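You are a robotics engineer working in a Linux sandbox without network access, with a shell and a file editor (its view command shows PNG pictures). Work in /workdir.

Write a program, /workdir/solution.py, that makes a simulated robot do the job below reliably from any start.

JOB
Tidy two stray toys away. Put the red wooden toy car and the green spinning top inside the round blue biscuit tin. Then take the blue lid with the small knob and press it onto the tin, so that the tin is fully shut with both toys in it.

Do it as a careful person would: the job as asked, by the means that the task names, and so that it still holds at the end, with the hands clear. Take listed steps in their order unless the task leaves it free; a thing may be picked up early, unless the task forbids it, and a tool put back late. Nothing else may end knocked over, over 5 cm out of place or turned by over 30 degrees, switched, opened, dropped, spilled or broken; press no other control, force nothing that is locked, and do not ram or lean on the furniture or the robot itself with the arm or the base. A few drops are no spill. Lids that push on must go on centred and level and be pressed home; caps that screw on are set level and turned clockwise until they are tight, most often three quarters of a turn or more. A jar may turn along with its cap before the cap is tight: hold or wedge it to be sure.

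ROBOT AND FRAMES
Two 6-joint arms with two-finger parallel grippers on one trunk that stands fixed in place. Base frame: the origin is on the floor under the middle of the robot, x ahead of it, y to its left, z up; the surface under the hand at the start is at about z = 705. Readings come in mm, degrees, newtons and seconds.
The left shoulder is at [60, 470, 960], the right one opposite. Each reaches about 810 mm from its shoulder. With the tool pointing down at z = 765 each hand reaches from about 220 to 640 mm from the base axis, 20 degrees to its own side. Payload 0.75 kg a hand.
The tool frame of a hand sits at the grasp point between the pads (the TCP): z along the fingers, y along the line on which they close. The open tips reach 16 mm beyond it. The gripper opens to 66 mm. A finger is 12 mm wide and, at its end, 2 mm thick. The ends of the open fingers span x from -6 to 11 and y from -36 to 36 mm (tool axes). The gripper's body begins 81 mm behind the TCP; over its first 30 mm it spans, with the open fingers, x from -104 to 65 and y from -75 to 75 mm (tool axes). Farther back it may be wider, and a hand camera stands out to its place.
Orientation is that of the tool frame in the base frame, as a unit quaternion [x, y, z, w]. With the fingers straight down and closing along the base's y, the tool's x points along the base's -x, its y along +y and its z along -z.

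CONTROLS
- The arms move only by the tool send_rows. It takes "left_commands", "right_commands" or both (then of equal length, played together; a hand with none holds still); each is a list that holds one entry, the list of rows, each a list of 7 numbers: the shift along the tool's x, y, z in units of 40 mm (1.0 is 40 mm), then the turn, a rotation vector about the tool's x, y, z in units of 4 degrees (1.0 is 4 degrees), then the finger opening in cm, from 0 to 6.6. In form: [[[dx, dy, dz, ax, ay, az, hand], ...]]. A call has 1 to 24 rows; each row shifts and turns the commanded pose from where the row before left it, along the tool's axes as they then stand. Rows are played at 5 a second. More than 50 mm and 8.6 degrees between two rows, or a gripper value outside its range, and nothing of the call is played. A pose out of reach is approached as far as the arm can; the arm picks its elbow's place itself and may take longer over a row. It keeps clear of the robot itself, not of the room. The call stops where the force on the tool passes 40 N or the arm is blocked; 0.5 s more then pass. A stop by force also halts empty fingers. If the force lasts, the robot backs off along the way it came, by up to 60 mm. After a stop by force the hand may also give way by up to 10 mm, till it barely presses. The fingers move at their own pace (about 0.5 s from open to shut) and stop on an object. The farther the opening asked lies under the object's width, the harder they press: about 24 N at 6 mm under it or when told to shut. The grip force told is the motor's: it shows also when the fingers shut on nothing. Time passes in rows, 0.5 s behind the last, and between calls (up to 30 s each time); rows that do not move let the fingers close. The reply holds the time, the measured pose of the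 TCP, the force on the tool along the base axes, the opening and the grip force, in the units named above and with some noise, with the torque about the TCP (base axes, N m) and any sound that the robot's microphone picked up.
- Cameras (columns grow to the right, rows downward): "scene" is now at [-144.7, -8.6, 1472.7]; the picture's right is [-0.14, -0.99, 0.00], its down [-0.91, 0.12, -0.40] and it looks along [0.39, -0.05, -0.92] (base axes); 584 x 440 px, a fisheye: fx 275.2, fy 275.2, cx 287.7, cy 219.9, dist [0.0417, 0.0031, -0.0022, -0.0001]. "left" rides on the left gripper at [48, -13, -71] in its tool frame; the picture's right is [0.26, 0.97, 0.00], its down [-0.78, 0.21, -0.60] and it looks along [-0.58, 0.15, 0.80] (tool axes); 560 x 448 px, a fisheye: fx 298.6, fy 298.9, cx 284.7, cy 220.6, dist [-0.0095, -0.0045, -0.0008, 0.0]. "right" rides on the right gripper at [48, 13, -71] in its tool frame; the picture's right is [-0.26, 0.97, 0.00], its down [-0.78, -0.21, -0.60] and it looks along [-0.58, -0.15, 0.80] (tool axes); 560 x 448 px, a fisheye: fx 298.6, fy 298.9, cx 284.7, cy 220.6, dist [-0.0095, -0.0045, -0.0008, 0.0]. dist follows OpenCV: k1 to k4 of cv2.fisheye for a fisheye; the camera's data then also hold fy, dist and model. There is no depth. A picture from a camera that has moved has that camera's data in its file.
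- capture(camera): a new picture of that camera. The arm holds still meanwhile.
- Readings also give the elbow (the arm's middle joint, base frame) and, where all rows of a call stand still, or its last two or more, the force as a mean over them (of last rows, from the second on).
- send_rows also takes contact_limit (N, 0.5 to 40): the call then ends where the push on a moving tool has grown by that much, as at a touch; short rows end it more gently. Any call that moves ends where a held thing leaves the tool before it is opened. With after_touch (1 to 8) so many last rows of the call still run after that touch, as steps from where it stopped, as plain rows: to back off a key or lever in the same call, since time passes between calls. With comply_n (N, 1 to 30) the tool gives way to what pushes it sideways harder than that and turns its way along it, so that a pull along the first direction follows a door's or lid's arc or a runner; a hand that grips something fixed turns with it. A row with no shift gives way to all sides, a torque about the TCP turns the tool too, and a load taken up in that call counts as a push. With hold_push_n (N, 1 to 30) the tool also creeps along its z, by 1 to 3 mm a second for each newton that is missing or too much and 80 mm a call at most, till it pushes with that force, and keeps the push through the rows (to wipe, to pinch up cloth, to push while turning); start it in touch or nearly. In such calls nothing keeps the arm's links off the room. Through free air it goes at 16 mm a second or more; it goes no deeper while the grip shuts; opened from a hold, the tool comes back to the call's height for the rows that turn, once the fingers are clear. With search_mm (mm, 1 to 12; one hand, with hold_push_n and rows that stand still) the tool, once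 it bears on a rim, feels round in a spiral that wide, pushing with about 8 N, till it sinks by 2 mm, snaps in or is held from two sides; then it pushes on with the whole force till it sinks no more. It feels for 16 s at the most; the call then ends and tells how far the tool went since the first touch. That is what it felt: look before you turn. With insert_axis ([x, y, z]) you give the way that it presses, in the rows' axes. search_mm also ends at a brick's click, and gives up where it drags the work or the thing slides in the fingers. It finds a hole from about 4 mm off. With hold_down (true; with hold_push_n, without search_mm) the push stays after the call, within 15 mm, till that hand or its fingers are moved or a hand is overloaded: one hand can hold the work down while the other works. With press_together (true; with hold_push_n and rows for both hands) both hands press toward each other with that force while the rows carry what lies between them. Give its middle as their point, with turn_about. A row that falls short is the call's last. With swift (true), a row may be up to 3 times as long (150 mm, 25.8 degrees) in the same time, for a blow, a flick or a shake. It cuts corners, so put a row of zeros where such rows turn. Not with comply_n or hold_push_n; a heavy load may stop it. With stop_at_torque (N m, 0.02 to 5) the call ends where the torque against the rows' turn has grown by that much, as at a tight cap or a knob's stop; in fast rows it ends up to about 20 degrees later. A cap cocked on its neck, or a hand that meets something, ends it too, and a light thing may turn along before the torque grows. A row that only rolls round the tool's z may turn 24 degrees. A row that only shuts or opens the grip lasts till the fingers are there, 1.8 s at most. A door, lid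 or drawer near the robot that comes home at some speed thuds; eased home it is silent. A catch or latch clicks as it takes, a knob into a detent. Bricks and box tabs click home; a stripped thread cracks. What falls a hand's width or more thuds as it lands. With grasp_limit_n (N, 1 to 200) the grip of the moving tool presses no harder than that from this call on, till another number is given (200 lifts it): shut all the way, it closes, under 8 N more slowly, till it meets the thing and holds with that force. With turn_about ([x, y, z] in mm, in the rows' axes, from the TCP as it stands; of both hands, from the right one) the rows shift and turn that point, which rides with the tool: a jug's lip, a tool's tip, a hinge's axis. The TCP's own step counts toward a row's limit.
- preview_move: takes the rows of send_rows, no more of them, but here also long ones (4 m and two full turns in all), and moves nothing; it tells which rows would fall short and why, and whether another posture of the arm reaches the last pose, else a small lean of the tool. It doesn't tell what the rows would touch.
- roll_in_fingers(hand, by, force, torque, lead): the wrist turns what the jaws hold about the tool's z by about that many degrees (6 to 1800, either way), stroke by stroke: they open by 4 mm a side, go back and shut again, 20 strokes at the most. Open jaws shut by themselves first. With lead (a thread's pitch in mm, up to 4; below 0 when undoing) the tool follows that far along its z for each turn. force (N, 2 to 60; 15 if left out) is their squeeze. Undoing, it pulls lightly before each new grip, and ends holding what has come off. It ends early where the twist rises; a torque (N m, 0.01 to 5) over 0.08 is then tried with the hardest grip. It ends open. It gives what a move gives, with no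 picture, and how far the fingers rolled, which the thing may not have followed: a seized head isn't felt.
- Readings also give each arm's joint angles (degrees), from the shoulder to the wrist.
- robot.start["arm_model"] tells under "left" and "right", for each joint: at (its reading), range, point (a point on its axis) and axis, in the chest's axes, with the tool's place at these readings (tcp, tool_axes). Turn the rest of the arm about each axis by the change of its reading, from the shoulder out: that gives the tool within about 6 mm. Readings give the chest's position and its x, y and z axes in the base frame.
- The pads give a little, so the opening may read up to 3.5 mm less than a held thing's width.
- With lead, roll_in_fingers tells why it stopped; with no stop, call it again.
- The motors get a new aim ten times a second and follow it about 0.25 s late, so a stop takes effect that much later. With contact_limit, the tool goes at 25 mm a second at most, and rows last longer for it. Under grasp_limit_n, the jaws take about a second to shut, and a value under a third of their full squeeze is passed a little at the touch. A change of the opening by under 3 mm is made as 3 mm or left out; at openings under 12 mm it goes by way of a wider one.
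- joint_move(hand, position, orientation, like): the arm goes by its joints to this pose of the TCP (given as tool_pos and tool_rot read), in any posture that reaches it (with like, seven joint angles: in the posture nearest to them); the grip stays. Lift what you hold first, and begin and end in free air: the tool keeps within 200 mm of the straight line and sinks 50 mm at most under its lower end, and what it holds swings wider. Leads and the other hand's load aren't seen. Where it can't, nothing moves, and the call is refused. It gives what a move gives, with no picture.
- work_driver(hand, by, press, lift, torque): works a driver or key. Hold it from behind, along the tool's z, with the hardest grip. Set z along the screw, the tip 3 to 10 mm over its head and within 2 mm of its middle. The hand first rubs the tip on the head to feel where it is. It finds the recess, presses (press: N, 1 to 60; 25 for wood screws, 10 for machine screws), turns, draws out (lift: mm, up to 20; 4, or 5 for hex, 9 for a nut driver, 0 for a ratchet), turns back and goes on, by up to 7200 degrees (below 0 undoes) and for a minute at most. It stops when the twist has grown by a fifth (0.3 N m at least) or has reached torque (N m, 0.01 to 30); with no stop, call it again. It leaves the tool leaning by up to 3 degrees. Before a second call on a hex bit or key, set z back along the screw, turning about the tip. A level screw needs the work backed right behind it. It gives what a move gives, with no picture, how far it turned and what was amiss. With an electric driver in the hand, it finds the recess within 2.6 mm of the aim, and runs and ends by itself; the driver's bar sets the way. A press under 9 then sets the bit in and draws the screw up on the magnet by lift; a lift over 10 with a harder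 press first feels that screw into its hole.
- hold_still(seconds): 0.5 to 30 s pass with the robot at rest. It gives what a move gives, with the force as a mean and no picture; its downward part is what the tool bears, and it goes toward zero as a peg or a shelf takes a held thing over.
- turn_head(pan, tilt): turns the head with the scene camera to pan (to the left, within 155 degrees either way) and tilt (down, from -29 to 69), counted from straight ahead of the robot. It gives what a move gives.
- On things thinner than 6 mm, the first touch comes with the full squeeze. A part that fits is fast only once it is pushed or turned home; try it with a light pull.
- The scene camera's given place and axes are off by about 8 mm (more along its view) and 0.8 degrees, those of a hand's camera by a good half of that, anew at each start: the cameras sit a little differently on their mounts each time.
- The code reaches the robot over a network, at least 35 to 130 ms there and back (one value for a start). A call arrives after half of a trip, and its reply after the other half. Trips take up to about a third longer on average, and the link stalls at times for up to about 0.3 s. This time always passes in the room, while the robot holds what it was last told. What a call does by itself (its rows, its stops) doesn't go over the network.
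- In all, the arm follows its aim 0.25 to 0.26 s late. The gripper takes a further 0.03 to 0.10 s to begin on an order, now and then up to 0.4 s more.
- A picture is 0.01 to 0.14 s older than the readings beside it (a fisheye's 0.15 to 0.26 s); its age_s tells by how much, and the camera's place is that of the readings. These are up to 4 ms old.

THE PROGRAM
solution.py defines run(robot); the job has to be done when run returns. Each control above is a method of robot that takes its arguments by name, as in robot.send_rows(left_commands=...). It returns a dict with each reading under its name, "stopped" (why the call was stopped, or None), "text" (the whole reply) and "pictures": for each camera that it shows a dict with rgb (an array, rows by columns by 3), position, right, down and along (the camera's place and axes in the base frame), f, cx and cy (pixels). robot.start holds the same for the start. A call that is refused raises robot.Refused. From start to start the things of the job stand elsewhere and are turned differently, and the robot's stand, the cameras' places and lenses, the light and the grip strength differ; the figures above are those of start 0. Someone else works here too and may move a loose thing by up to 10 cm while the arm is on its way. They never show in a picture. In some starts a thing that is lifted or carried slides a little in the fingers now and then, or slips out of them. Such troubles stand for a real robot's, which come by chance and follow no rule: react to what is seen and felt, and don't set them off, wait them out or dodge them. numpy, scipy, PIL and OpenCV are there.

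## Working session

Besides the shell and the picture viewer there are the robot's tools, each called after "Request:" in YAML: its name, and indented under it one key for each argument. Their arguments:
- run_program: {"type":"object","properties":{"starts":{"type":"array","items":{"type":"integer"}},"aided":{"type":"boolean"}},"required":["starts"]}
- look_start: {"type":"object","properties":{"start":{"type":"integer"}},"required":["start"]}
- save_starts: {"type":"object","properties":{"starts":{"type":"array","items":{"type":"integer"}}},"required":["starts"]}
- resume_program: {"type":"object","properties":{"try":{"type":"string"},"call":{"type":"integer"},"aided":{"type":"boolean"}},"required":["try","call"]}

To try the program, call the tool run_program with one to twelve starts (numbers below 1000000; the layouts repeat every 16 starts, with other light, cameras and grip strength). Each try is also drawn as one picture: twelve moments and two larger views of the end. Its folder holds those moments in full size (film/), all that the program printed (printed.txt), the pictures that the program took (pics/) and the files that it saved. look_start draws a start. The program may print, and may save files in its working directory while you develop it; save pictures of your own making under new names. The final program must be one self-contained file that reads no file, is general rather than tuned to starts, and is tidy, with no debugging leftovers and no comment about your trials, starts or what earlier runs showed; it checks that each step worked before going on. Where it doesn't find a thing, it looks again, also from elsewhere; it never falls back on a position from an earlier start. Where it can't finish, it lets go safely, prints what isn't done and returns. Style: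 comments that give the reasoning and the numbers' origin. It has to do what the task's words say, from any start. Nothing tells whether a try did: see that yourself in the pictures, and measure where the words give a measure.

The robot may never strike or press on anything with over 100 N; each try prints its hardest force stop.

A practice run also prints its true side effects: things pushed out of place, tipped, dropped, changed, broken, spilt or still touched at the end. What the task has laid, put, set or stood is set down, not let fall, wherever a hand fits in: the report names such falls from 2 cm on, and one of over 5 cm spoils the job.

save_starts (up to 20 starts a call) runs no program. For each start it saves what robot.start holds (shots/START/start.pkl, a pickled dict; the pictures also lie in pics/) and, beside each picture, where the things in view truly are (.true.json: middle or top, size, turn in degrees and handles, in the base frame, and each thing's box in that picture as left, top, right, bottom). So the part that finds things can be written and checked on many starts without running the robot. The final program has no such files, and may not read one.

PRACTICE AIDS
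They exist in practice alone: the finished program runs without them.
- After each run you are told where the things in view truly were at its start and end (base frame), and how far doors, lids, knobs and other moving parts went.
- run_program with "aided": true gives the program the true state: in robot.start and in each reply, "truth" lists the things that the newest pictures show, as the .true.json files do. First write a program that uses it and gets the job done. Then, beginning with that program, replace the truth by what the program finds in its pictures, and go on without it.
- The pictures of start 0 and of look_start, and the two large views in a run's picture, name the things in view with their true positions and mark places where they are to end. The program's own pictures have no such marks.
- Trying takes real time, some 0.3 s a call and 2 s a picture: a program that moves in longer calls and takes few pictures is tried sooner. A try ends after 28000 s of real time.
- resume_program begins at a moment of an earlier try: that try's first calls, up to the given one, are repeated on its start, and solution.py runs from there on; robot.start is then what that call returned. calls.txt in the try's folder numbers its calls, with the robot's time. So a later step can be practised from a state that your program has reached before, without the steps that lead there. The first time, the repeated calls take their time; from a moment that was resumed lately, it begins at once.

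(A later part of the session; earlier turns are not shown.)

```bash
cd /workdir && cat src/p5_job.py
```

```text
# ---------------------------------------------------------------- the job

NAMES = {TIN: 'the tin', LID: 'the lid', CAR: 'the red car', TOP: 'the green top'}
OTHER = {'left': 'right', 'right': 'left'}
# Views for the calibration: the thing aimed at, distance, lean and roll (degrees). They differ
# widely in the wrist's angles, so that each joint's offset shows.
SURVEY = {'right': [(TIN, 280, 25, 45), (TIN, 300, 0, 0), (LID, 280, 0, 75), (LID, 300, 25, 0),
                    (LID, 280, 0, -75), (TIN, 280, 15, -50)],
          'left': [(TIN, 280, 20, 60), (TIN, 330, 8, 0), (TIN, 280, 30, 10), (TIN, 280, 20, -70),
                   (TIN, 250, 8, -30)]}
# Views aimed at these spots cover all of the table that the arms can reach.
SWEEP = [np.array([x, y, TABLE]) for x in (340., 520.) for y in (-440, -220, 0, 220, 440)]


class Unfinished(Exception):
    """The job can't be taken further."""


class Load:
    """A thing in a hand: its pose there, the width held and the tool's pose where it was taken."""

    def __init__(self, arm, thing, width):
        self.arm, self.shape, self.width, self.home = arm, thing.shape, width, arm.pose
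        self.held = arm.pose.inverse() @ thing.pose

    @property
    def thing(self):
        return Thing(self.shape, self.arm.pose @ self.held)

    def measure(self, views):
        """Look how the thing now sits in the fingers; gives the most that a part of it has slid."""
        if self.arm.opening < self.width / 3:
            raise Setback(f'{NAMES[self.shape]} has slipped out')
        before = self.thing
        now = find_held(views, before, self.arm.pose)
        dbg('held', now.p - before.p, rot_log(now.pose.R @ before.pose.R.T) / DEG, round(now.score, 2), self.arm.opening)  # DEV
        if now.score < .3:
            raise Setback(f'{NAMES[self.shape]} sits badly in the fingers')
        self.held = self.arm.pose.inverse() @ now.pose
        return np.linalg.norm(now.skin - before.skin, axis=1).max()


class Job:
    def __init__(self, robot):
        self.link = Link(robot)
        self.arms = {side: Arm(self.link, side) for side in MIRROR}
        self.out = set(MIRROR)  # the sides whose arms aren't parked
        self.slack = ROUGH      # until the arms are calibrated
        self.known = {}         # each thing where it was last seen or let go
        self.packed = set()     # the toys that were seen in the tin
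        self.views = []         # the views of the thing that was last located
        self.load = None
        self.failed = {shape: [] for shape in NAMES}    # the grasps that have come to nothing

    # ---- keeping the arms out of each other's way

    def park(self, *sides):
        for side in sorted(self.out.intersection(sides)):
            arm = self.arms[side]
            arm.rise()
            arm.swing(arm.parked)
            arm.anchor()
            self.out.remove(side)

    def use(self, side):
        self.park(OTHER[side])
        self.out.add(side)
        return self.arms[side]

    # ---- finding things

    def besides(self, shape):
        return [thing for thing in self.known.values() if thing.shape is not shape]

    @property
    def inside(self):
        return [self.known[toy] for toy in (CAR, TOP) if toy in self.packed]

    def overview(self):
        self.park(*MIRROR)
        return View(self.link.picture('scene'))

    def look_at(self, spot, distance, roll=0.):
        """A steep view of a spot from the nearer free hand; None if it can't get there."""
        arm = self.use(OTHER[self.load.arm.side] if self.load else 'left' if spot[1] > 0 else 'right')
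        pose = arm.viewpoint(spot, distance, 0, roll * DEG)
        if pose is None:
            return None
        arm.rise()
        arm.swing(arm.cruising(pose))
        return arm.look()

    def follow(self, view, thing, slack):
        """The thing as this view shows it: where it was or, if it has been moved, near by."""
        others = self.besides(thing.shape)
        if thing.shape in (CAR, TOP):
            again = fit_toy(view, thing, slack, others)
        else:
            again = fit([view], thing, slack, others=others)
        if again.score > .72:
            return again
        return find(view, thing.shape, near=thing.p, slack=self.slack, others=others)

    def searching(self, shape):
        """Where to look for a thing (spot, distance, roll), the likeliest place first."""
        last = self.known.get(shape)
        if last:
            yield last.middle, 250, 0
        last = find(self.overview(), shape, slack=ROUGH, others=self.besides(shape)) or last
        if last:
            yield from ((last.middle, 300, roll) for roll in (0, 70, -70))
        for spot in sorted(SWEEP, key=lambda spot: flat_distance(spot, last.p if last else (400, 0, 0))):
            yield spot, 330, 0

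    def locate(self, shape):
        """Find a thing anew, and measure it in a close view."""
        for spot, distance, roll in self.searching(shape):
            view = self.look_at(spot, distance, roll)
            thing = view and find(view, shape, slack=self.slack, others=self.besides(shape))
            self.views = [view]
            if thing and (distance > 250 or flat_distance(thing.middle, spot) > 40):
                self.views.append(self.look_at(thing.middle, 250, roll) or view)
                thing = self.follow(self.views[1], thing, self.slack)
            dbg('locate', NAMES[shape], spot, thing and (thing.middle, round(thing.score, 2)), te(thing))  # DEV
            if thing:
                self.known[shape] = thing
                return thing
        raise Unfinished(f'{NAMES[shape]} was not found')

    def lookout(self, distance):
        """Bring the free hand to where it sees the tin from its own side, under the loaded hand."""
        arm = self.arms[OTHER[self.load.arm.side]]
        self.out.add(arm.side)
        arm.rise()
        arm.swing(arm.viewpoint(self.known[TIN].middle, distance, 28 * DEG) or arm.pose)
        return arm

    def watch_tin(self, view):
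        """The tin as the free hand sees it while the other one is over it; None if it has gone."""
        tin = self.known[TIN]
        seen = fit([view], tin, others=[self.load.thing, *self.besides(TIN)])
        dbg('watch', seen.p - tin.p, round(seen.score, 2), te(seen))  # DEV
        return seen if seen.score > .4 and flat_distance(seen.p, tin.p) < 8 else None

    def look_into_tin(self):
        """Locate the tin and see which toys lie in it."""
        tin = self.locate(TIN)
        self.packed = set()
        for shape in (CAR, TOP):
            spot = patch_in_tin(self.views[-1], shape, tin)
            if spot is None:
                continue
            self.packed.add(shape)
            toy = find_toy(self.views[-1], shape, TIN_FLOOR, tin.p, TIN_RADIUS, others=self.besides(shape))
            dbg('in tin', NAMES[shape], spot - tin.p, toy and (toy.middle - tin.p, round(toy.score, 2)))  # DEV
            if toy is None:     # it leans on something: only its place is known
                toy = self.known.get(shape) or Thing(shape, shape.rests[0])
                toy = Thing(shape, toy.pose.moved(spot - toy.middle))
            self.known[shape] = toy

    def survey(self):
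        """Find the tin and the lid, and calibrate both arms on them."""
        self.link.call('turn_head', pan=0, tilt=55)
        view = self.overview()
        for shape in NAMES:
            thing = find(view, shape, slack=ROUGH, others=self.besides(shape))
            dbg('scene', NAMES[shape], thing and (thing.middle, round(thing.score, 2)), te(thing))  # DEV
            if thing:
                self.known[shape] = thing
            elif shape in (TIN, LID):
                self.locate(shape)
        sightings = []
        for side in MIRROR:
            arm = self.use(side)
            for aim, distance, lean, roll in SURVEY[side]:
                pose = arm.viewpoint(self.known[aim].p + 40 * UP, distance, lean * DEG, roll * DEG)
                if pose is None:
                    continue
                arm.swing(pose)
                view, others = arm.look(), []
                for shape in (TIN, LID):
                    thing = find_round(view, shape, near=self.known[shape].p, slack=ROUGH, others=others)
                    if thing and thing.score > .7:
                        sightings.append((view, thing))
                    others = [thing or self.known[TIN]]
        self.known[TIN], self.known[LID] = calibrate(self.arms, sightings)
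        dbg('survey', len(sightings), te(self.known[TIN]), te(self.known[LID]))  # DEV
        self.slack = RESTING

    # ---- taking and letting go

    def approach(self, shape, plan):
        """Bring a hand before a thing, and measure that once more; plan(thing) gives the grasp."""
        for _ in range(3):
            thing = self.known[shape]
            grasp = plan(thing)
            if grasp is None:
                raise Unfinished(f'no hand can take {NAMES[shape]} to the tin')
            arm, before = self.use(grasp.side), thing.pose @ grasp.tool @ Pose((0, 0, -RUN_UP))
            arm.rise()
            arm.grip = opening_for(grasp.width)
            arm.swing(arm.cruising(before))
            arm.line(before)
            again = self.follow(arm.look(), thing, UNTURNED)
            dbg('last look', round(grasp.cost), again and (again.p - thing.p, round(again.pose.angle_to(thing.pose) / DEG), round(again.score, 2)))  # DEV
            self.known[shape] = again or thing
            if not again or flat_distance(again.p, thing.p) > 25:
                self.failed[shape] += [] if again else [grasp]
                raise Setback(f'{NAMES[shape]} is not where it was')
            if flat_distance(again.p, thing.p) < 6 and again.pose.angle_to(thing.pose) < 10 * DEG:
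                break
        return grasp

    def take(self, shape, plan):
        """Take a thing and lift it."""
        grasp = self.approach(shape, plan)
        self.failed[shape].append(grasp)        # until it has been set down
        arm, tool = self.arms[grasp.side], self.known[shape].pose @ grasp.tool
        for short in (30, 10):
            arm.line(tool @ Pose((0, 0, -short)), 6)
            arm.settle(tool @ Pose((0, 0, -short)), 2, 3)
        arm.line(tool, 3)
        arm.settle(tool, 3.5, 1)
        arm.set_grip(0)
        dbg('gripped', arm.side, arm.opening, arm.pose.p - tool.p, 'lean', round(lean_of(tool.R) / DEG), 'bend', round((arm.q[2] - UPPER_SKEW) / DEG))  # DEV
        if abs(arm.opening - grasp.width) > 7:
            raise Setback(f'the fingers missed {NAMES[shape]}')
        self.load = Load(arm, self.known.pop(shape), grasp.width)
        arm.line(arm.pose.moved(20 * UP), 7, free=False)
        arm.rise()
        self.load.measure([arm.look()])
        return self.load

    def let_go(self, arm):
        """Open the fingers a little and lift the hand clear."""
        if self.load and self.load.arm is arm:
            self.known[self.load.shape], self.load = self.load.thing, None
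        arm.set_grip(min(OPEN, arm.opening + PLAY + 1))
        arm.line(arm.pose.moved(20 * UP), 7, free=False)
        arm.rise()
        arm.grip = OPEN

    def recover(self):
        """After a setback: put back what is still held, and lift the hands clear."""
        load = self.load
        if load:
            load.arm.set_grip(0)
            if load.arm.opening < load.width / 3:       # it has fallen: the search begins below the hand
                fallen = load.thing
                self.known[load.shape] = Thing(load.shape, Pose((*fallen.middle[:2], TABLE)))
                self.load = None
            else:
                arm = self.use(load.arm.side)
                arm.rise()
                arm.swing(arm.cruising(load.home), 25)
                arm.line(load.home.moved(30 * UP))
                arm.lower(load.home)
                self.let_go(arm)
        for arm in self.arms.values():
            if arm.pose.p[2] < CRUISE - 10:
                self.let_go(arm)
            arm.grip = OPEN

    # ---- the toys

    def put_in(self, shape):
        """Take a toy and set it down in the tin."""
        toy, tin = self.locate(shape), self.known[TIN]
        if flat_distance(toy.middle, tin.p) < TIN_RADIUS:
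            self.packed.add(shape)
            return
        loose = np.vstack([clutter(self.views, toy.p, list(self.known.values())),
                           *(thing.skin for thing in self.besides(shape) if thing is not tin)])

        def plan(thing):
            grasp = toy_grasp(thing, tin, self.inside, loose, self.failed[shape])
            if grasp is None and flat_distance(thing.middle, tin.p) < TIN_RADIUS + 70:
                self.make_room(thing)
                raise Setback(f'{NAMES[shape]} lay too close to the tin')
            return grasp
        load = self.take(shape, plan)
        if not any(self.set_down(load) for _ in range(3)):
            raise Setback(f'{NAMES[shape]} could not be lowered into the tin')

    def make_room(self, toy):
        """Draw the tin 35 mm away from a toy, with the shut fingertips hooked behind its rim.

        Shut, the fingers are 26 mm across at the TCP, so they meet the rim after 11 mm.
        """
        tin = self.known[TIN]
        away = heading(bearing(tin.p - toy.middle))
        spot = tin.p + (TIN_RADIUS - 25) * away + TIN_HEIGHT * UP
        side = min(MIRROR, key=lambda side: flat_distance(spot + 46 * away, shoulder(side)))
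        arm, tool = self.use(side), Pose(spot, tool_axes(bearing(spot - shoulder(side)), 10 * DEG))
        arm.rise()
        arm.grip = 0
        arm.swing(arm.cruising(tool))
        arm.line(tool.moved(30 * UP))
        arm.settle(tool.moved(30 * UP), 3, 2)
        for way in (0, 46, 30):
            arm.line(tool.moved(way * away), 5, free=False)
        arm.rise()

    def set_down(self, load):
        """Lower a toy into the tin and let go; False if it has to be brought over the tin anew."""
        arm, tin = self.use(load.arm.side), self.known[TIN]
        tool, cost = setting_down(arm.side, load.shape, load.held, load.width, tin, self.inside)
        dbg('place', round(min(cost, 999)), tool and (round(lean_of(tool.R) / DEG), (tool @ load.held).p - tin.p, 'bend', round((inverse(arm.side, tool)[2] - UPPER_SKEW) / DEG)))  # DEV
        if cost > 100:
            raise Setback(f'there is no way to set {NAMES[load.shape]} down as it is held')
        arm.rise()
        arm.swing(arm.cruising(tool), 25)
        watcher = self.lookout(450)     # 100 mm clear of the loaded hand, however that is turned
        for height in (105, 45):        # just over the rim, and half way down
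            arm.line(tool.moved(height * UP), 12)
            arm.settle(tool.moved(height * UP), 3, 2)
            if not self.watch_tin(watcher.look()):
                arm.rise()
                self.look_into_tin()
                return False
            if load.measure([arm.look()]) > 4:
                tool, cost = setting_down(arm.side, load.shape, load.held, load.width, tin, self.inside, tool)
                dbg('slid', round(min(cost, 999)))  # DEV
                if cost > 60:
                    return False
        arm.line(tool.moved(15 * UP), 8)
        arm.lower(tool)
        dbg('down', arm.pose.p - tool.p, arm.force)  # DEV
        self.let_go(arm)
        return True

    # ---- the lid

    def put_lid_on(self):
        """Take the lid, seat it and press it home; True if it then is seen and heard to be shut."""
        self.locate(LID)
        load = self.take(LID, lambda lid: lid_grasp(lid, self.known[TIN]))
        arm, watcher = load.arm, self.arms[OTHER[load.arm.side]]
        if not any(self.hover(load) for _ in range(3)):
            raise Setback('the tin would not stay still')
        self.seat(load, watcher)

        # The open fingers press on either side of the knob, so that they can't pull the lid off
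        # again. Each step adds about 4 N; the last stays short of the robot's stop at 40 N.
        self.known[LID], self.load = load.thing, None
        arm.set_grip(2 * KNOB_WIDTH)
        for _ in range(20):
            dbg('press', (arm.pose @ load.held).p - self.known[TIN].p, arm.force, self.link.latched)  # DEV
            if np.linalg.norm(arm.force) > (20 if self.link.latched else 31):
                break
            arm.send([arm.aim.moved(-2 * UP)] * 2)
        arm.line(arm.pose.moved(20 * UP), 7, free=False)
        arm.rise()
        lid = fit([arm.look(), watcher.look()], Thing(LID, Pose(self.known[TIN].p + SHUT * UP)), LOOSE)
        dbg('end', lid.p - self.known[TIN].p, lid.pose.R[:2, 2] / DEG, round(lid.score, 2), self.link.latched, tl())  # DEV
        level = lean_of(-lid.pose.R) < 2.5 * DEG and lid.p[2] < TABLE + SHUT + 4
        return self.link.latched and level and lid.score > .4

    def hover(self, load):
        """Hold the lid level, 4 mm over the middle of the tin; False if the tin has been moved."""
        arm, tin = self.use(load.arm.side), self.known[TIN]
        if strain(arm.side, lid_over(arm.side, load.held, tin, SHUT)) >= 100:
            raise Setback('the tin is out of reach')
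        arm.swing(arm.cruising(lid_over(arm.side, load.held, tin, SHUT)), 25)
        watcher = self.lookout(350)
        for gap in (35, 14):
            tool = lid_over(arm.side, load.held, tin, TIN_HEIGHT + gap)
            arm.line(tool, 8)
            arm.settle(tool, 2, 3)
            views = [arm.look(), watcher.look()]
            load.measure(views)
            seen = self.watch_tin(views[1])
            if not seen:
                self.locate(TIN)
                return False
        # The watcher's own error drops out of the offset between the lid and the tin that it sees.
        offset = fit(views[1:], load.thing, LOOSE).p - seen.p
        middle = load.thing.p - offset
        dbg('offset', offset, 'kin', load.thing.p - tin.p, tl())  # DEV
        for height in (10, 7, 4, 4, 4, 4, 4):
            if height > 4 or flat_distance(load.thing.p, middle) > .6:
                arm.nudge(load.held.p, (*middle[:2], TABLE + TIN_HEIGHT + height))
        watcher.look(); dbg('hover', load.thing.p - middle, tl())  # DEV
        return True

    def seat(self, load, watcher):
        """Lower the lid until it lies on the rim.

        It goes on only within 2 mm of the middle. Otherwise it cocks: one side drops outside the
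        tin and the other rides on the rim, 7 mm or more too high. Eased off and drawn toward its
        high side, the side that has dropped hooks the tin and centres it.
        """
        arm, high = load.arm, np.zeros(3)
        for _ in range(5):
            arm.nudge(load.held.p, (*(load.thing.p + 4 * high)[:2], TABLE + SHUT - 2), free=False)
            load.measure([arm.look(), watcher.look()])
            lid = load.thing
            dbg('low', lid.p - self.known[TIN].p, lid.pose.R[:2, 2] / DEG, arm.force, tl())  # DEV
            if self.link.latched or lid.p[2] < TABLE + SHUT + 4:
                return
            high = -heading(bearing(lid.pose.R[:, 2]))
            for drawn in (0, 7, 7):
                arm.nudge(load.held.p, lid.p + 2 * UP + drawn * high, 1, free=False)
        raise Setback('the lid would not go on')

    # ---- the whole

    def advance(self):
        """Do the first step that isn't done; True once the tin is shut."""
        if self.slack is ROUGH:
            self.survey()
        if len(self.packed) < 2:
            self.look_into_tin()
        for shape in (CAR, TOP):
            if shape not in self.packed:
                self.put_in(shape)
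                return False
        return self.put_lid_on()

    def work(self):
        """Three rounds do the job if nothing goes wrong; the others are for setbacks."""
        for _ in range(20):
            try:
                self.recover()
                if self.advance():
                    return
            except Setback as setback:
                print(f'Trying again: {setback}.')
        raise Unfinished('too many setbacks')

    def withdraw(self):
        for _ in range(3):
            try:
                self.recover()
                self.park(*MIRROR)
                return
            except Setback:
                continue


def run(robot):
    job = Job(robot)
    try:
        job.work()
    except (Unfinished, robot.Refused) as reason:
        undone = [f'{NAMES[toy]} is not in the tin' for toy in (CAR, TOP) if toy not in job.packed]
        print(f'Not done: {", ".join(undone + ["the tin is not shut"])} ({reason}).')
    job.withdraw()
```

```bash
cd /workdir && cat src/p1_geom.py src/p3_arm.py
```

```text
"""Put the red toy car and the green spinning top into the biscuit tin and press its lid on.

The arms' readings are off by degrees, so the program first calibrates them on the tin, the lid
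and its own fingers. Each thing is then found by fitting a model of its outline to a picture, and
is measured again from close by just before it is taken. The lid is steered onto the tin while the
other hand's camera watches both. Lengths are in mm, angles in radians, forces in N.
"""
import re
from itertools import product

import cv2
import numpy as np
from scipy.ndimage import gaussian_filter1d, map_coordinates
from scipy.spatial.transform import Rotation

DEG = np.pi / 180
UP = np.array([0., 0., 1.])
TABLE = 705.                    # height of the table top, from the task


# ---------------------------------------------------------------- geometry

def unit(v):
    v = np.asarray(v, float)
    return v / np.maximum(np.linalg.norm(v, axis=-1, keepdims=True), 1e-12)


def rot_x(a):
    c, s = np.cos(a), np.sin(a)
    return np.array([[1, 0, 0], [0, c, -s], [0, s, c]])


def rot_y(a):
    c, s = np.cos(a), np.sin(a)
    return np.array([[c, 0, s], [0, 1, 0], [-s, 0, c]])


def rot_z(a):
    c, s = np.cos(a), np.sin(a)
    return np.array([[c, -s, 0], [s, c, 0], [0, 0, 1]])


def rot_exp(vector):
    return cv2.Rodrigues(np.array(vector, float))[0]


def rot_log(R):
    return Rotation.from_matrix(R).as_rotvec()


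def turn_between(a, b):
    """The least turn, as a rotation vector, that takes the unit vector a to b."""
    return unit(np.cross(a, b)) * 2 * np.arcsin(np.linalg.norm(b - a) / 2)


def bearing(v):
    return np.arctan2(v[1], v[0])


def heading(angle):
    return np.array([np.cos(angle), np.sin(angle), 0.])


def flat_distance(a, b):
    return np.linalg.norm((np.asarray(a) - b)[..., :2], axis=-1)


class Pose:
    """A frame: its origin p and its axes, the columns of R. The planner also stacks many in one."""

    def __init__(self, p=(0, 0, 0), R=np.eye(3)):
        self.p, self.R = np.array(p, float), np.array(R, float)

    def __matmul__(self, other):
        return Pose(self.p + self.R @ other.p, self.R @ other.R)

    def inverse(self):
        return Pose(-self.p @ self.R, self.R.T)

    def to_world(self, X):
        return np.asarray(X, float) @ self.R.T + self.p

    def to_local(self, X):
        return (np.asarray(X, float) - self.p) @ self.R

    def moved(self, shift, turn=(0, 0, 0)):
        """Shifted, and turned about its own origin, both in the outer frame's axes."""
        return Pose(self.p + shift, rot_exp(turn) @ self.R)

    def toward(self, other, part):
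        return self.moved(part * (other.p - self.p), part * rot_log(other.R @ self.R.T))

    def angle_to(self, other):
        return np.linalg.norm(rot_log(other.R @ self.R.T))


def robust_solve(residuals, x, prior, noise, outlier, rounds=3):
    """Gauss-Newton with Cauchy weights on the residuals and a zero-mean Gaussian prior on x."""
    x = np.array(x, float)
    for _ in range(rounds):
        r = residuals(x)
        J = np.array([(residuals(x + d) - r) / 1e-4 for d in 1e-4 * np.eye(len(x))]).T
        w = 1 / (1 + (r / outlier) ** 2) / noise ** 2
        x -= np.linalg.solve(J.T @ (J * w[:, None]) + np.diag(prior ** -2.),
                             J.T @ (w * r) + x * prior ** -2.)
    return x


# ---------------------------------------------------------------- arm kinematics
# Link lengths and joint ranges are those of robot.start["arm_model"], without its fixed third
# joint. The left arm mirrors the right one.

MIRROR = {'right': 1, 'left': -1}
UPPER_ARM, UPPER_SKEW = np.hypot(300, 60), np.arctan2(60, 300)
FOREARM, WRIST_TO_TCP = 300., 199.7
# The ranges less a margin; the elbow stays 15 degrees and the wrist 12 degrees from straight.
JOINT_LOW = np.array([-167, -96, 26, -167, 12, -167]) * DEG
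JOINT_HIGH = np.array([167, 68, 170, 167, 118, 167]) * DEG
TOOL_AXES = np.array([[0., 0, 1], [0, 1, 0], [-1, 0, 0]])   # of a hand that points ahead


def shoulder(side):
    return np.array([60., -470. * MIRROR[side], 960.])


def forward(side, q):
    """The tool's pose at the joint angles q."""
    m, rise = MIRROR[side], q[1] + UPPER_SKEW
    base = rot_z(m * q[0])
    forearm = base @ rot_y(q[1] + q[2] - np.pi / 2)
    elbow = shoulder(side) + base @ [UPPER_ARM * np.sin(rise), 0, UPPER_ARM * np.cos(rise)]
    R = forearm @ rot_x(m * q[3]) @ rot_y(q[4]) @ rot_x(m * q[5]) @ TOOL_AXES
    return Pose(elbow + FOREARM * forearm[:, 0] + WRIST_TO_TCP * R[:, 2], R)


def inverse(side, tool):
    """Joint angles for a tool pose, elbow up and wrist bent down; the elbow straight if too far."""
    m = MIRROR[side]
    wrist = tool.p - WRIST_TO_TCP * tool.R[..., 2] - shoulder(side)
    x, y, z = wrist.T
    cos_bend = (x * x + y * y + z * z - UPPER_ARM ** 2 - FOREARM ** 2) / (2 * UPPER_ARM * FOREARM)
    bend, azimuth = np.arccos(np.clip(cos_bend, -1, 1)), np.arctan2(y, x)
    rise = (np.arctan2(np.hypot(x, y), z)
            - np.arctan2(FOREARM * np.sin(bend), UPPER_ARM + FOREARM * np.cos(bend)))
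    forearm = Rotation.from_euler('ZY', np.stack([azimuth, rise + bend - np.pi / 2], -1))
    M = forearm.inv().as_matrix() @ tool.R @ TOOL_AXES.T
    return np.stack([m * azimuth, rise - UPPER_SKEW, bend + UPPER_SKEW,
                     m * np.arctan2(M[..., 1, 0], -M[..., 2, 0]), np.arccos(np.clip(M[..., 0, 0], -1, 1)),
                     m * np.arctan2(M[..., 0, 1], M[..., 0, 2])], -1)


def strain(side, tool):
    """The cost of a pose: 100 out of reach, and up to 18 as the elbow nears straight.

    Within 45 degrees of straight the tool comes to rest twice as far off, and the joints' friction
    alone can read as the 40 N at which the robot stops.
    """
    q = inverse(side, tool)
    out_of_reach = ((q < JOINT_LOW) | (q > JOINT_HIGH)).any(-1)
    return 100 * out_of_reach + .02 * np.maximum(0, 45 - (q[..., 2] - UPPER_SKEW) / DEG) ** 2


def joint_angles(side, reply):
    """The joints' readings, which are rounded to 0.1 degree, made finer by that of the TCP."""
    q = np.delete(reply[side + '_joint angles'], 2) * DEG
    p = forward(side, q).p
    J = np.array([(forward(side, q + d).p - p) / 1e-4 for d in 1e-4 * np.eye(6)]).T
    return q + J.T @ np.linalg.solve(J @ J.T + 150 ** 2 * np.eye(3), reply[side + '_tool_pos'] - p)


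def tool_axes(azimuth, lean=0., roll=0.):
    """A hand that points down, its fingertips swung out toward the azimuth by lean."""
    return rot_z(azimuth) @ rot_y(np.pi / 2 - lean) @ rot_x(roll) @ TOOL_AXES


# ---------------------------------------------------------------- moving an arm

OPEN = 66.
CRUISE = TABLE + 170            # with the TCP this high, the hand and its load clear the tin
# Measured in degrees: how far each joint droops under the arm's weight (see weight), and how far
# it trails its command, unloaded and loaded. The last two are a tenth low, so as not to overshoot.
DROOP = np.array([0, 1.85, .33, 0, 0, 0]) * DEG
FRICTION = np.array([.14, .7, .17, .08, .17, .12]) * DEG
LOADED_FRICTION = np.array([0, .45, .18, 0, 0, 0]) * DEG
LEVER = np.array([550, 550, 350, 200, 200, 100])        # about how far from each joint the tips are
# In a hand camera's picture, the fingers leave the part round this ray free (camera axes).
CLEAR_RAY = unit([0, -.38, 1])


class Setback(Exception):
    """A step didn't go as planned; it can be begun again."""


def weight(q):
    """The moments of the arm's weight about its joints, about 1 when it is stretched out level."""
    forearm = np.sin(q[1] + q[2])
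    return np.array([0, .68 * np.sin(q[1] + UPPER_SKEW) + .37 * forearm, forearm, 0, 0, 0])


class Link:
    """The way to the robot. It notes whether the lid's catch was last heard to snap or to pop."""

    def __init__(self, robot):
        self.robot, self.start, self.latched = robot, robot.start, False

    def call(self, control, **arguments):
        reply = getattr(self.robot, control)(**arguments)
        for sound in re.findall('snap|pop', str(reply.get('heard'))):
            self.latched = sound == 'snap'
        return reply

    def picture(self, camera):
        return self.call('capture', camera=camera)['pictures'][camera]


class Arm:
    """One arm with its hand and camera. Its methods take true poses, not those that it reads."""

    def __init__(self, link, side):
        self.link, self.side = link, side
        self.errors = np.zeros(12)      # as View.correct takes them
        self.read(link.start)
        self.aim, self.grip = forward(side, self.q), OPEN       # what it was last told
        self.bias = np.zeros(6)         # what droop and friction don't explain of a joint's miss
        self.way = np.zeros(6)          # -1 to 1: the way each joint last moved
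        self.mount = View(link.start['pictures'][side], side, self.q, OPEN).mount

    def read(self, reply):
        self.q = joint_angles(self.side, reply)
        self.opening = reply[self.side + '_opening']
        self.force = np.array(reply[self.side + '_contact_force'])

    @property
    def pose(self):
        return forward(self.side, self.q + self.errors[:6] * DEG)

    def send(self, aims):
        """Command these poses, one a row."""
        for first in range(0, len(aims), 24):
            rows = []
            for aim in aims[first:first + 24]:
                step, self.aim = self.aim.inverse() @ aim, aim
                rows.append(np.r_[step.p / 40, rot_log(step.R) / (4 * DEG), self.grip / 10].tolist())
            reply = self.link.call('send_rows', **{self.side + '_commands': [rows]})
            self.read(reply)
            if reply['stopped']:        # the command is then set to where the arm has got to
                self.aim, self.way = forward(self.side, self.q), np.zeros(6)
                raise Setback(reply['stopped'])

    def anchor(self):
        """Rows are steps from the last command, known only roughly at the start or after a stop.

        A joint move to where the arm is anyway makes it exact.
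        """
        self.read(self.link.call(
            'joint_move', hand=self.side, position=self.aim.p.tolist(),
            orientation=Rotation.from_matrix(self.aim.R).as_quat().tolist(),
            like=np.insert(self.q / DEG, 2, 0).tolist()))
        self.bias, self.way = np.zeros(6), np.zeros(6)

    def lead(self, q):
        """How far the command must lead the joints, given the way that they move."""
        return (FRICTION + LOADED_FRICTION * abs(weight(q))) * self.way - DROOP * weight(q)

    def follow(self, path, free=True, tries=3):
        """Go through these true joint angles, one a row. In free air the bias is learnt anew."""
        readings = np.array(path) - self.errors[:6] * DEG
        q, aims = self.q, [self.aim]
        for wanted in readings:
            self.way, q = np.clip(self.way + (wanted - q) / (.05 * DEG), -1, 1), wanted
            last, aim = aims[-1], forward(self.side, wanted + self.bias + self.lead(wanted))
            # A row may be 50 mm and 8.6 degrees at most.
            count = int(max(np.linalg.norm(aim.p - last.p) / 49, last.angle_to(aim) / (8.5 * DEG))) + 1
            aims += [last.toward(aim, (k + 1) / count) for k in range(count)]
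        try:
            self.send(aims[1:] + aims[-1:])
        except Setback as stop:
            # A stretched arm's force reading is mostly friction (see strain): it goes on.
            if tries == 1 or 'force' not in str(stop) or self.q[2] - UPPER_SKEW > 45 * DEG:
                raise
            self.follow(path[np.linalg.norm(readings - self.q, axis=1).argmin():], free, tries - 1)
            return
        if free:
            self.bias = np.clip(inverse(self.side, self.aim) - self.q - self.lead(self.q), -3 * DEG, 3 * DEG)

    def line(self, goal, step=20., free=True):
        """Go straight to a pose, by step mm a row."""
        start = self.pose
        count = int(max(np.linalg.norm(goal.p - start.p) / step, start.angle_to(goal) / (5 * DEG))) + 1
        self.follow([inverse(self.side, start.toward(goal, (k + 1) / count)) for k in range(count)], free)

    def swing(self, goal, step=35.):
        """Go to a pose with all joints turning evenly, easing in and out; the way bows upward."""
        start, end = self.q + self.errors[:6] * DEG, inverse(self.side, goal)
        poses = [forward(self.side, start + (end - start) * k / 8) for k in range(9)]
        rows = sum(max(np.linalg.norm(a.p - b.p) / step, a.angle_to(b) / (7 * DEG))
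                   for a, b in zip(poses, poses[1:]))
        speed = np.r_[.5, np.ones(int(rows)), .5]
        self.follow([start + (end - start) * t for t in np.cumsum(speed) / speed.sum()])

    def settle(self, goal, tolerance=1.5, rounds=4):
        """Work off what friction has left of the way to a pose; 1 degree counts as 1.5 mm."""
        wanted = inverse(self.side, goal)
        for _ in range(rounds):
            pose, q = self.pose, self.q + self.errors[:6] * DEG
            if max(np.linalg.norm(goal.p - pose.p), pose.angle_to(goal) / DEG * 1.5) < tolerance:
                break
            # A joint that is nearly there is left alone: it would only jump past its place.
            self.follow([np.where(abs(wanted - q) * LEVER > tolerance / 3, wanted, q)])

    def nudge(self, point, goal, step=2., free=True):
        """Bring a point that rides with the tool to a goal a few mm away, to about 0.3 mm.

        The elbow sticks and then jumps by 2 mm, so it is left at rest in the middle of its
        friction, and the waist, the shoulder and the wrist's bend do the work.
        """
        q, joints = self.q + self.errors[:6] * DEG, np.eye(6)[[0, 1, 4]]
        now = forward(self.side, q).to_world(point)
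        J = np.array([(forward(self.side, q + 1e-4 * d).to_world(point) - now) / 1e-4 for d in joints]).T
        change = np.linalg.solve(J, goal - now) @ joints
        count = int(np.linalg.norm(goal - now) / step) + 1
        self.way[2] = 0
        self.follow([q + change * (k + 1) / count for k in range(count)], free)

    def lower(self, goal):
        """Go down to a pose in short steps; less far if the hand lags, for its load then rests."""
        for height in (*np.arange(self.pose.p[2] - goal.p[2] - 8, 2, -8), 0):
            self.line(goal.moved(height * UP), 4, free=False)
            if self.pose.p[2] > goal.p[2] + height + 6:
                break

    def set_grip(self, opening):
        """Work the fingers, which takes up to a second, with the arm pushing on nothing."""
        self.grip, self.way = opening, np.zeros(6)
        self.follow([self.q + self.errors[:6] * DEG] * 4, free=False)

    def cruising(self, pose):
        """The pose at cruising height over this one, drawn in or tipped to spare the elbow."""
        pose = pose.moved(max(0, CRUISE - pose.p[2]) * UP)
        out = heading(bearing(pose.p - shoulder(self.side)))
        back, tip = np.array(list(product(range(0, 81, 5), range(-20, 21, 5)))).T[..., None]
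        near = Pose(pose.p - back * out,
                    Rotation.from_rotvec(tip * DEG * np.cross(out, UP)).as_matrix() @ pose.R)
        best = (strain(self.side, near) + (back + 3 * abs(tip))[:, 0] / 20).argmin()
        return Pose(near.p[best], near.R[best])

    def rise(self):
        """Go straight up until hand and load are over the tin's rim, then on to cruising height."""
        pose = self.pose
        clear = pose.moved((TABLE + TIN_HEIGHT + 50 - pose.p[2]) * UP)
        if pose.p[2] < clear.p[2] - 10 and strain(self.side, clear) < 100:
            self.line(clear)
        if self.pose.p[2] < CRUISE - 10:
            self.line(self.cruising(self.pose))

    def look(self):
        view = View(self.link.picture(self.side), self.side, self.q, self.opening)
        view.correct(self.errors)
        return view

    def viewpoint(self, target, distance, lean=0., roll=0.):
        """A pose from which the camera has the target in clear view, leaning more if it must."""
        azimuth = bearing(target - shoulder(self.side))
        R = np.array([tool_axes(azimuth, lean + more, roll) for more in np.arange(0, 50, 4) * DEG])
        poses = Pose(target - R @ self.mount.to_world(distance * CLEAR_RAY), R)
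        costs = strain(self.side, poses) + .3 * np.arange(len(R))
        best = costs.argmin()
        return Pose(poses.p[best], R[best]) if costs[best] < 100 else None

    @property
    def parked(self):
        """A pose out of the other arm's way and out of the scene camera's view of the table."""
        return Pose(shoulder(self.side) + (250, 40 * MIRROR[self.side], 30), tool_axes(0))


# ---------------------------------------------------------------- calibration

# Likely sizes of an arm's errors: joint offsets (degrees), camera shift (mm) and turn (degrees).
ERROR_SIZES = np.array([.7, .6, .7, 3, 2, 3, 6, 6, 8, .45, .45, .45])


def calibrate(arms, sightings):
    """Find the arms' errors from (view, thing) pairs: the tin or the lid as each view showed it.

    The errors are those with which all views agree on one tin and one lid, standing on the table,
    and show the fingers where they are. Gives the two things.
    """
    counts = [sum(view.side == side for view, _ in sightings) for side in arms]
    if min(counts) < 4 or len({thing.shape for _, thing in sightings}) < 2:
        raise Setback('too few views showed the tin and the lid')
    views = list({id(view): view for view, _ in sightings}.values())
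    middle = {shape: np.median([t.p for _, t in sightings if t.shape is shape], axis=0)
              for shape in (TIN, LID)}
    for view in views:
        view.correct(arms[view.side].errors)

    def apply(x):
        for k, arm in enumerate(arms.values()):
            arm.errors = x[12 * k:12 * k + 12].copy()
        for view in views:
            view.correct(arms[view.side].errors)
        return {shape: Thing(shape, Pose((*middle[shape][:2] + x[k:k + 2], TABLE)))
                for shape, k in ((TIN, 24), (LID, 26))}

    def residuals(x):
        things = apply(x)
        return np.concatenate([misses(v, things[t.shape].pose, e) for (v, t), e in zip(sightings, edges)]
                              + [misses(v, v.fingers.pose, e) for v, e in zip(views, finger_edges)])

    x = np.r_[(*(arm.errors for arm in arms.values()), np.zeros(4))]
    prior = np.r_[ERROR_SIZES, ERROR_SIZES, [50] * 4]
    edges = first = [find_edges(view, t, 2) for view, t in sightings]
    for reach in (30, 30, 20, 10, 5, 3, 2):
        things = apply(x)
        if reach <= 5:
            edges = [find_edges(view, things[t.shape], reach, [things[TIN]] * (t.shape is LID))
                     for view, t in sightings]
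        finger_edges = [find_edges(view, view.fingers, reach) for view in views]
        x = robust_solve(residuals, x, prior, 2., reach / 4, 2)
    things = apply(x)
    off = [np.median(abs(misses(v, things[t.shape].pose, e))) for (v, t), e in zip(sightings, first)]
    dbg('calibration', np.round(sorted(off)[:-4:-1], 2).tolist())  # DEV
    if sorted(off)[-2] > 4:     # pixels, in more than one view: as when a thing was moved in between
        apply(0 * x)
        raise Setback('the views of the tin and the lid disagree')
    return things[TIN], things[LID]
```

```bash
cd /workdir && cat src/p4_plan.py
```

```text
# ---------------------------------------------------------------- choosing where to take and put

TIN_FLOOR = TABLE + 4
# Boxes round the hand behind its fingers (tool axes): rail, camera, bracket and wrist.
HAND = np.array([[(-32, -75, -115), (28, 75, -75)], [(25, -28, -85), (65, 28, -58)],
                 [(-106, -25, -130), (-30, 25, -81)], [(-35, -35, -240), (35, 35, -100)]], float)
HAND_CORNERS = np.array([corner for box in HAND for corner in product(*box.T)])
PAD_MIDDLE = 2.5        # the pads' middle line lies this far along the tool's x
RUN_UP = 45.            # the last look at a thing is taken this far before the grasp
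SHUT = 72.              # the height of the lid's skirt over the table when it lies on the tin's rim
KNOB_GRIP = 33.5        # the TCP's height over the skirt: the fingertips end 4 mm over the lid
PLAY = 8.               # the fingers open by this much to let go: there is little room in the tin


def hand_room(tools, opening, points):
    """For each of a stack of tool poses, the least distance between the hand and some points."""
    X = np.float32((points - tools.p[:, None]) @ tools.R).transpose(2, 0, 1)
    x, y, z = X[0], abs(X[1]) - opening / 2, X[2]
    low, high, thick = (np.interp(z, FINGER[:, 0], FINGER[:, k]) for k in (1, 2, 3))
    parts = [(X, box[0], box[1]) for box in HAND]
    parts.append(((x, y, z), (low, 0, FINGER[0, 0]), (high, thick, FINGER[-1, 0])))
    squares = [sum((v - np.clip(v, a, b)) ** 2 for v, a, b in zip(*part)) for part in parts]
    return np.sqrt(np.min(squares, axis=(0, 2), initial=1e4))


def finger_corners(tools, opening):
    """The outer corners of the fingers' sections for a stack of tool poses, the tips' four last."""
    corners = np.array([(x, sign * (opening / 2 + thick), z) for z, *sides, thick in FINGER
                        for x in sides for sign in (1, -1)])
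    return tools.p[:, None] + corners @ tools.R.transpose(0, 2, 1)


def floor_room(tools, opening, floor):
    """The hand's heights over a floor. A tip's light touch does no harm, so tips count 6 mm more."""
    body = tools.p[:, 2] + (tools.R[:, 2] @ HAND_CORNERS.T).min(1)
    return np.minimum(finger_corners(tools, opening)[..., 2].min(1) + 6, body) - floor


def wall_room(tools, opening, tin):
    """How far the fingers stay from the tin's wall, on the side of it on which the TCP is."""
    X = finger_corners(tools, opening)
    side = np.sign(flat_distance(tools.p, tin.p) - TIN_RADIUS)[:, None]
    room = side * (flat_distance(X, tin.p) - TIN_RADIUS + 1) - 1        # the wall is 2 mm thick
    return np.where(X[..., 2] < TABLE + TIN_HEIGHT, room, 100).min(1)


def crowding(room, wanted=11.):
    """The cost of having little room. Aims and models together are good to about 4 mm."""
    return .3 * np.maximum(0, wanted - room) ** 2 + 100 * (room < 3)


def lean_of(R):
    return np.arccos(np.clip(-R[..., 2, 2], -1, 1))


def cheapest(tools, costs, more, margin=0.):
    """Add the slow part of the cost, more(tools), to the poses that may come within margin of the best."""
    total, order = np.full(len(costs), np.inf), np.argsort(costs)
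    for first in range(0, len(order), 200):
        some = order[first:first + 200]
        if costs[some[0]] > min(total.min() + margin, 100):
            break
        total[some] = costs[some] + more(Pose(tools.p[some], tools.R[some]))
    return total


def clutter(views, middle, known):
    """Points on the other toys round a spot: where no view shows anything but strong colour."""
    steps = np.arange(-120, 121, 4.)
    X = np.array([(middle[0] + x, middle[1] + y, TABLE + 10) for x in steps for y in steps])
    taken, free = np.zeros((2, len(X)), bool)
    for view in views:
        uv, seen = view.pixels(X), view.visible(X - 8 * UP, known) & view.visible(X, known)
        red, blue = view.sample(view.hues['red'], uv), view.sample(view.hues['blue'], uv)
        coloured = (abs(red) > .25) | (blue > .7) | (blue < -.5)
        taken, free = taken | (seen & coloured), free | (seen & ~coloured)
    solid = cv2.morphologyEx(np.uint8(taken & ~free).reshape(len(steps), -1), cv2.MORPH_OPEN,
                             np.ones((3, 3), np.uint8))
    return X[solid.ravel() > 0][::2] + 10 * UP


def opening_for(width):
    """10 mm on either side: more would only need more room."""
    return min(OPEN, width + 20)


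class Grasp:
    """A way to take a thing: the arm, the tool's pose in the thing's frame and the width held."""

    def __init__(self, side, tool, width, cost):
        self.side, self.tool, self.width, self.cost = side, tool, width, cost


def pinches(toy):
    """Where the toy can be pinched: middle, directions, width and costs (toy's frame)."""
    if toy.shape is CAR:        # between its wheels: by its flanks or, on its side, by roof and floor
        if abs(toy.pose.R[2, 1]) < .7:
            return (-3, 0, 36), np.array([[0., 1, 0]]), 2 * CAR_HALF_WIDTH, np.zeros(1)
        return (-5, 0, 34), np.array([[0., 0, 1]]), 50.5, np.zeros(1)
    # The top is taken across its band, as squarely as the arm can.
    level = bearing(toy.pose.R.T @ np.cross(toy.pose.R[:, 2], UP))
    round_it, skew = np.array(list(product(range(-36, 37, 6), range(-18, 19, 6)))).T
    lines = Rotation.from_euler('ZY', np.c_[level + round_it * DEG, skew * DEG]).as_matrix()[..., 0]
    return (0, 0, 0), lines, 2 * TOP_RADIUS, .04 * skew ** 2


def grasps(toy, side, tin, loose):
    """The ways for one arm to take a toy. loose are points on things that would give way."""
    wheels = toy.skin[abs(toy.shape.skin[:, 1]) == WHEEL_OUTSIDE]
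    middle, lines, width, costs = pinches(toy)
    opening, loose = opening_for(width), loose[flat_distance(loose, toy.p) < 190]
    k, sign, swing, shallow = np.array(list(product(
        range(len(lines)), (1, -1), range(-56, 57, 4), (0, 4, 8, 11)))).T
    y = lines[k] @ toy.pose.R.T * sign[:, None]
    z = Rotation.from_rotvec(y * swing[:, None] * DEG).apply(unit(y * y[:, 2:] - UP))
    R = np.stack([np.cross(y, z), y, z], -1)
    tools = Pose(toy.pose.to_world(middle) - PAD_MIDDLE * R[..., 0] - shallow[:, None] * z, R)
    cost = (costs[k] + 6 * lean_of(R) + 6 * abs(y[:, 2]) + .05 * shallow ** 2
            + crowding(floor_room(tools, opening, TABLE) - 1, 10)
            + np.maximum(strain(side, tools), strain(side, Pose(tools.p - RUN_UP * z, R))))

    def more(some):
        before = Pose(some.p - RUN_UP * some.R[..., 2], some.R)
        room = np.min([wall_room(some, opening, tin), hand_room(some, opening, tin.skin),
                       hand_room(before, opening, tin.skin)], axis=0)
        return (crowding(room) + crowding(hand_room(some, width, wheels) + 3, 8)
                + crowding(hand_room(some, opening, loose) + 3, 10))
    cost = cheapest(tools, cost + 100 * (wall_room(tools, opening, tin) < 3), more, 8)
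    return [Grasp(side, toy.pose.inverse() @ Pose(tools.p[i], R[i]), width, cost[i])
            for i in np.flatnonzero(cost < min(cost.min() + 12, 100))]


def setting_down(side, shape, held, width, tin, inside, like=None):
    """The best pose of the tool for letting a toy go in the tin, and its cost.

    held is the toy's pose in the hand, and inside are the things that lie in the tin already.
    With like, an earlier choice, the tool is turned as it is there and stays close to it.
    """
    off, lean, roll = np.array([o for o in product((-40, -20, 0, 20, 40), range(0, 37, 5),
                                                   range(-165, 166, 15)) if o[1] or not o[0]]).T * DEG
    azimuth = bearing(tin.p - shoulder(side))
    R = Rotation.from_euler('ZYX', np.c_[azimuth + off, np.pi / 2 - lean, roll]).as_matrix() @ TOOL_AXES
    R = like.R[None] if like else R
    up = R[:, 2] @ held.R       # in the toy's axes
    askew = np.arccos(np.clip(np.max([up @ rest.R[2] for rest in shape.rests], axis=0), -1, 1))
    if shape is TOP:            # it may lie with any part of its rim down
        askew = np.min([abs(np.arcsin(up[:, 2]) - np.arcsin(rest.R[2, 2])) for rest in shape.rests], axis=0)
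    keep = askew < (18 if shape is CAR else 45) * DEG
    if not keep.any():
        return None, np.inf
    R, cost = R[keep], 6 * lean_of(R[keep]) + (25 if shape is CAR else 6) * askew[keep]
    skin = (shape.skin - shape.middle) @ (R @ held.R).transpose(0, 2, 1)

    # Spots for the toy's middle. The car goes to one side, so that the top has room on the other.
    if shape is CAR and not inside:
        along, beside = unit((R @ held.R)[:, None, :2, 0]), np.array([[0, 1], [-1, 0]])
        r, ahead = np.array(list(product((-34, -28, -22, 22, 28, 34), (-8, 0, 8)))).T[..., None]
        spots, cost = r * along @ beside + ahead * along, cost[:, None] + .3 * (34 - abs(r.T))
    else:
        spots = np.vstack([circle(r, 0, 14)[:, :2] for r in (20, 32, 44, 56)])
        spots, cost = np.broadcast_to(spots, (len(R), *spots.shape)), cost[:, None]
    outline = spots[:, :, None] + skin[:, None, ::2, :2]
    cost = cost + crowding(TIN_RADIUS - 2 - np.linalg.norm(outline, axis=-1).max(-1))
    others = np.vstack([np.zeros((0, 3)), *(thing.skin for thing in inside)])
    if inside:
        plan = np.ones((320, 320), np.uint8)        # the tin from above, a mm a pixel
        for thing in inside:
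            cv2.fillConvexPoly(plan, cv2.convexHull(np.int32((thing.skin - tin.p)[:, 1::-1] + 160)), 0)
        free = cv2.distanceTransform(plan, cv2.DIST_L2, 5)
        cost = cost + crowding(free[tuple(np.int32(outline + 160).T)].min(0).T, 9)

    # The toy is let go a little over the floor only where the hand lacks room.
    turn, spot, gap = np.array([(*index, gap) for index in np.argwhere(cost < 40) for gap in (0, 6, 12)],
                               int).reshape(-1, 3).T
    if not len(turn):
        return None, np.inf
    middle = np.c_[tin.p[:2] + spots[turn, spot], TIN_FLOOR + gap - skin[..., 2].min(1)[turn]]
    tools = Pose(middle - R[turn] @ held.to_world(shape.middle), R[turn])
    cost = (cost[turn, spot] + .8 * gap + crowding(floor_room(tools, width + PLAY, TIN_FLOOR), 8)
            + np.maximum(strain(side, tools), strain(side, Pose(tools.p + 100 * UP, tools.R))))
    if like:
        cost += .3 * flat_distance(tools.p, like.p) + 100 * (flat_distance(tools.p, like.p) > 20)
    # The hand comes straight down, so all that lies under the other toy counts as taken too.
    fixed = np.vstack([tin.skin[tin.skin[:, 2] > TABLE + 60], others[::2],
                       others[1::3] * (1, 1, 0) + (TABLE + 20) * UP])
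    wall = crowding(wall_room(tools, width + PLAY, tin))
    cost = cheapest(tools, cost + wall, lambda some: crowding(hand_room(some, width + PLAY, fixed)))
    best = cost.argmin()
    return Pose(tools.p[best], tools.R[best]), cost[best]


def toy_grasp(toy, tin, inside, loose, failed):
    """The grasp that is best for taking the toy and for setting it down; None if there is none.

    Grasps like those that have failed count as worse, so that a second try is another one.
    """
    found = [grasp for side in MIRROR for grasp in grasps(toy, side, tin, loose)]
    for grasp, other in product(found, failed):
        grasp.cost += 4 * (grasp.side == other.side and grasp.tool.angle_to(other.tool) < 20 * DEG)
    best, least, tried = None, 100., {side: [] for side in MIRROR}
    for grasp in sorted(found, key=lambda g: g.cost):
        like = tried[grasp.side]
        if grasp.cost < least - 3 and len(like) < 6 and all(grasp.tool.angle_to(t) > 9 * DEG for t in like):
            like.append(grasp.tool)
            cost = grasp.cost + setting_down(grasp.side, toy.shape, grasp.tool.inverse(), grasp.width,
                                             tin, inside)[1]
            if cost < least:
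                best, least = grasp, cost
    return best


def lid_grasp(lid, tin):
    """The grasp on the knob with which one arm best reaches the lid and the tin; None if none does."""
    found = []
    for side, lean in product(MIRROR, np.arange(0, 41, 5) * DEG):
        # A lean lowers a corner of the fingertips by 4 mm a radian.
        tool = Pose((KNOB_GRIP + 4 * lean) * UP, tool_axes(bearing(lid.p - shoulder(side)), lean))
        tool = Pose(lid.p, rot_exp(turn_between(UP, lid.pose.R[:, 2]))) @ tool
        held = tool.inverse() @ lid.pose
        poses = (tool, *(lid_over(side, held, tin, height) for height in (SHUT, SHUT + 50)))
        cost = 12 * lean + max(strain(side, pose) for pose in poses)
        found.append(Grasp(side, held.inverse(), KNOB_WIDTH, cost))
    return min((grasp for grasp in found if grasp.cost < 100), key=lambda g: g.cost, default=None)


def lid_over(side, held, tin, height):
    """The tool's pose that holds the lid level over the tin, its skirt at this height."""
    R = tool_axes(bearing(tin.p - shoulder(side)))
    R = rot_exp(turn_between(R @ held.R[:, 2], UP)) @ R
    return Pose((*tin.p[:2], TABLE + height) - R @ held.p, R)
```

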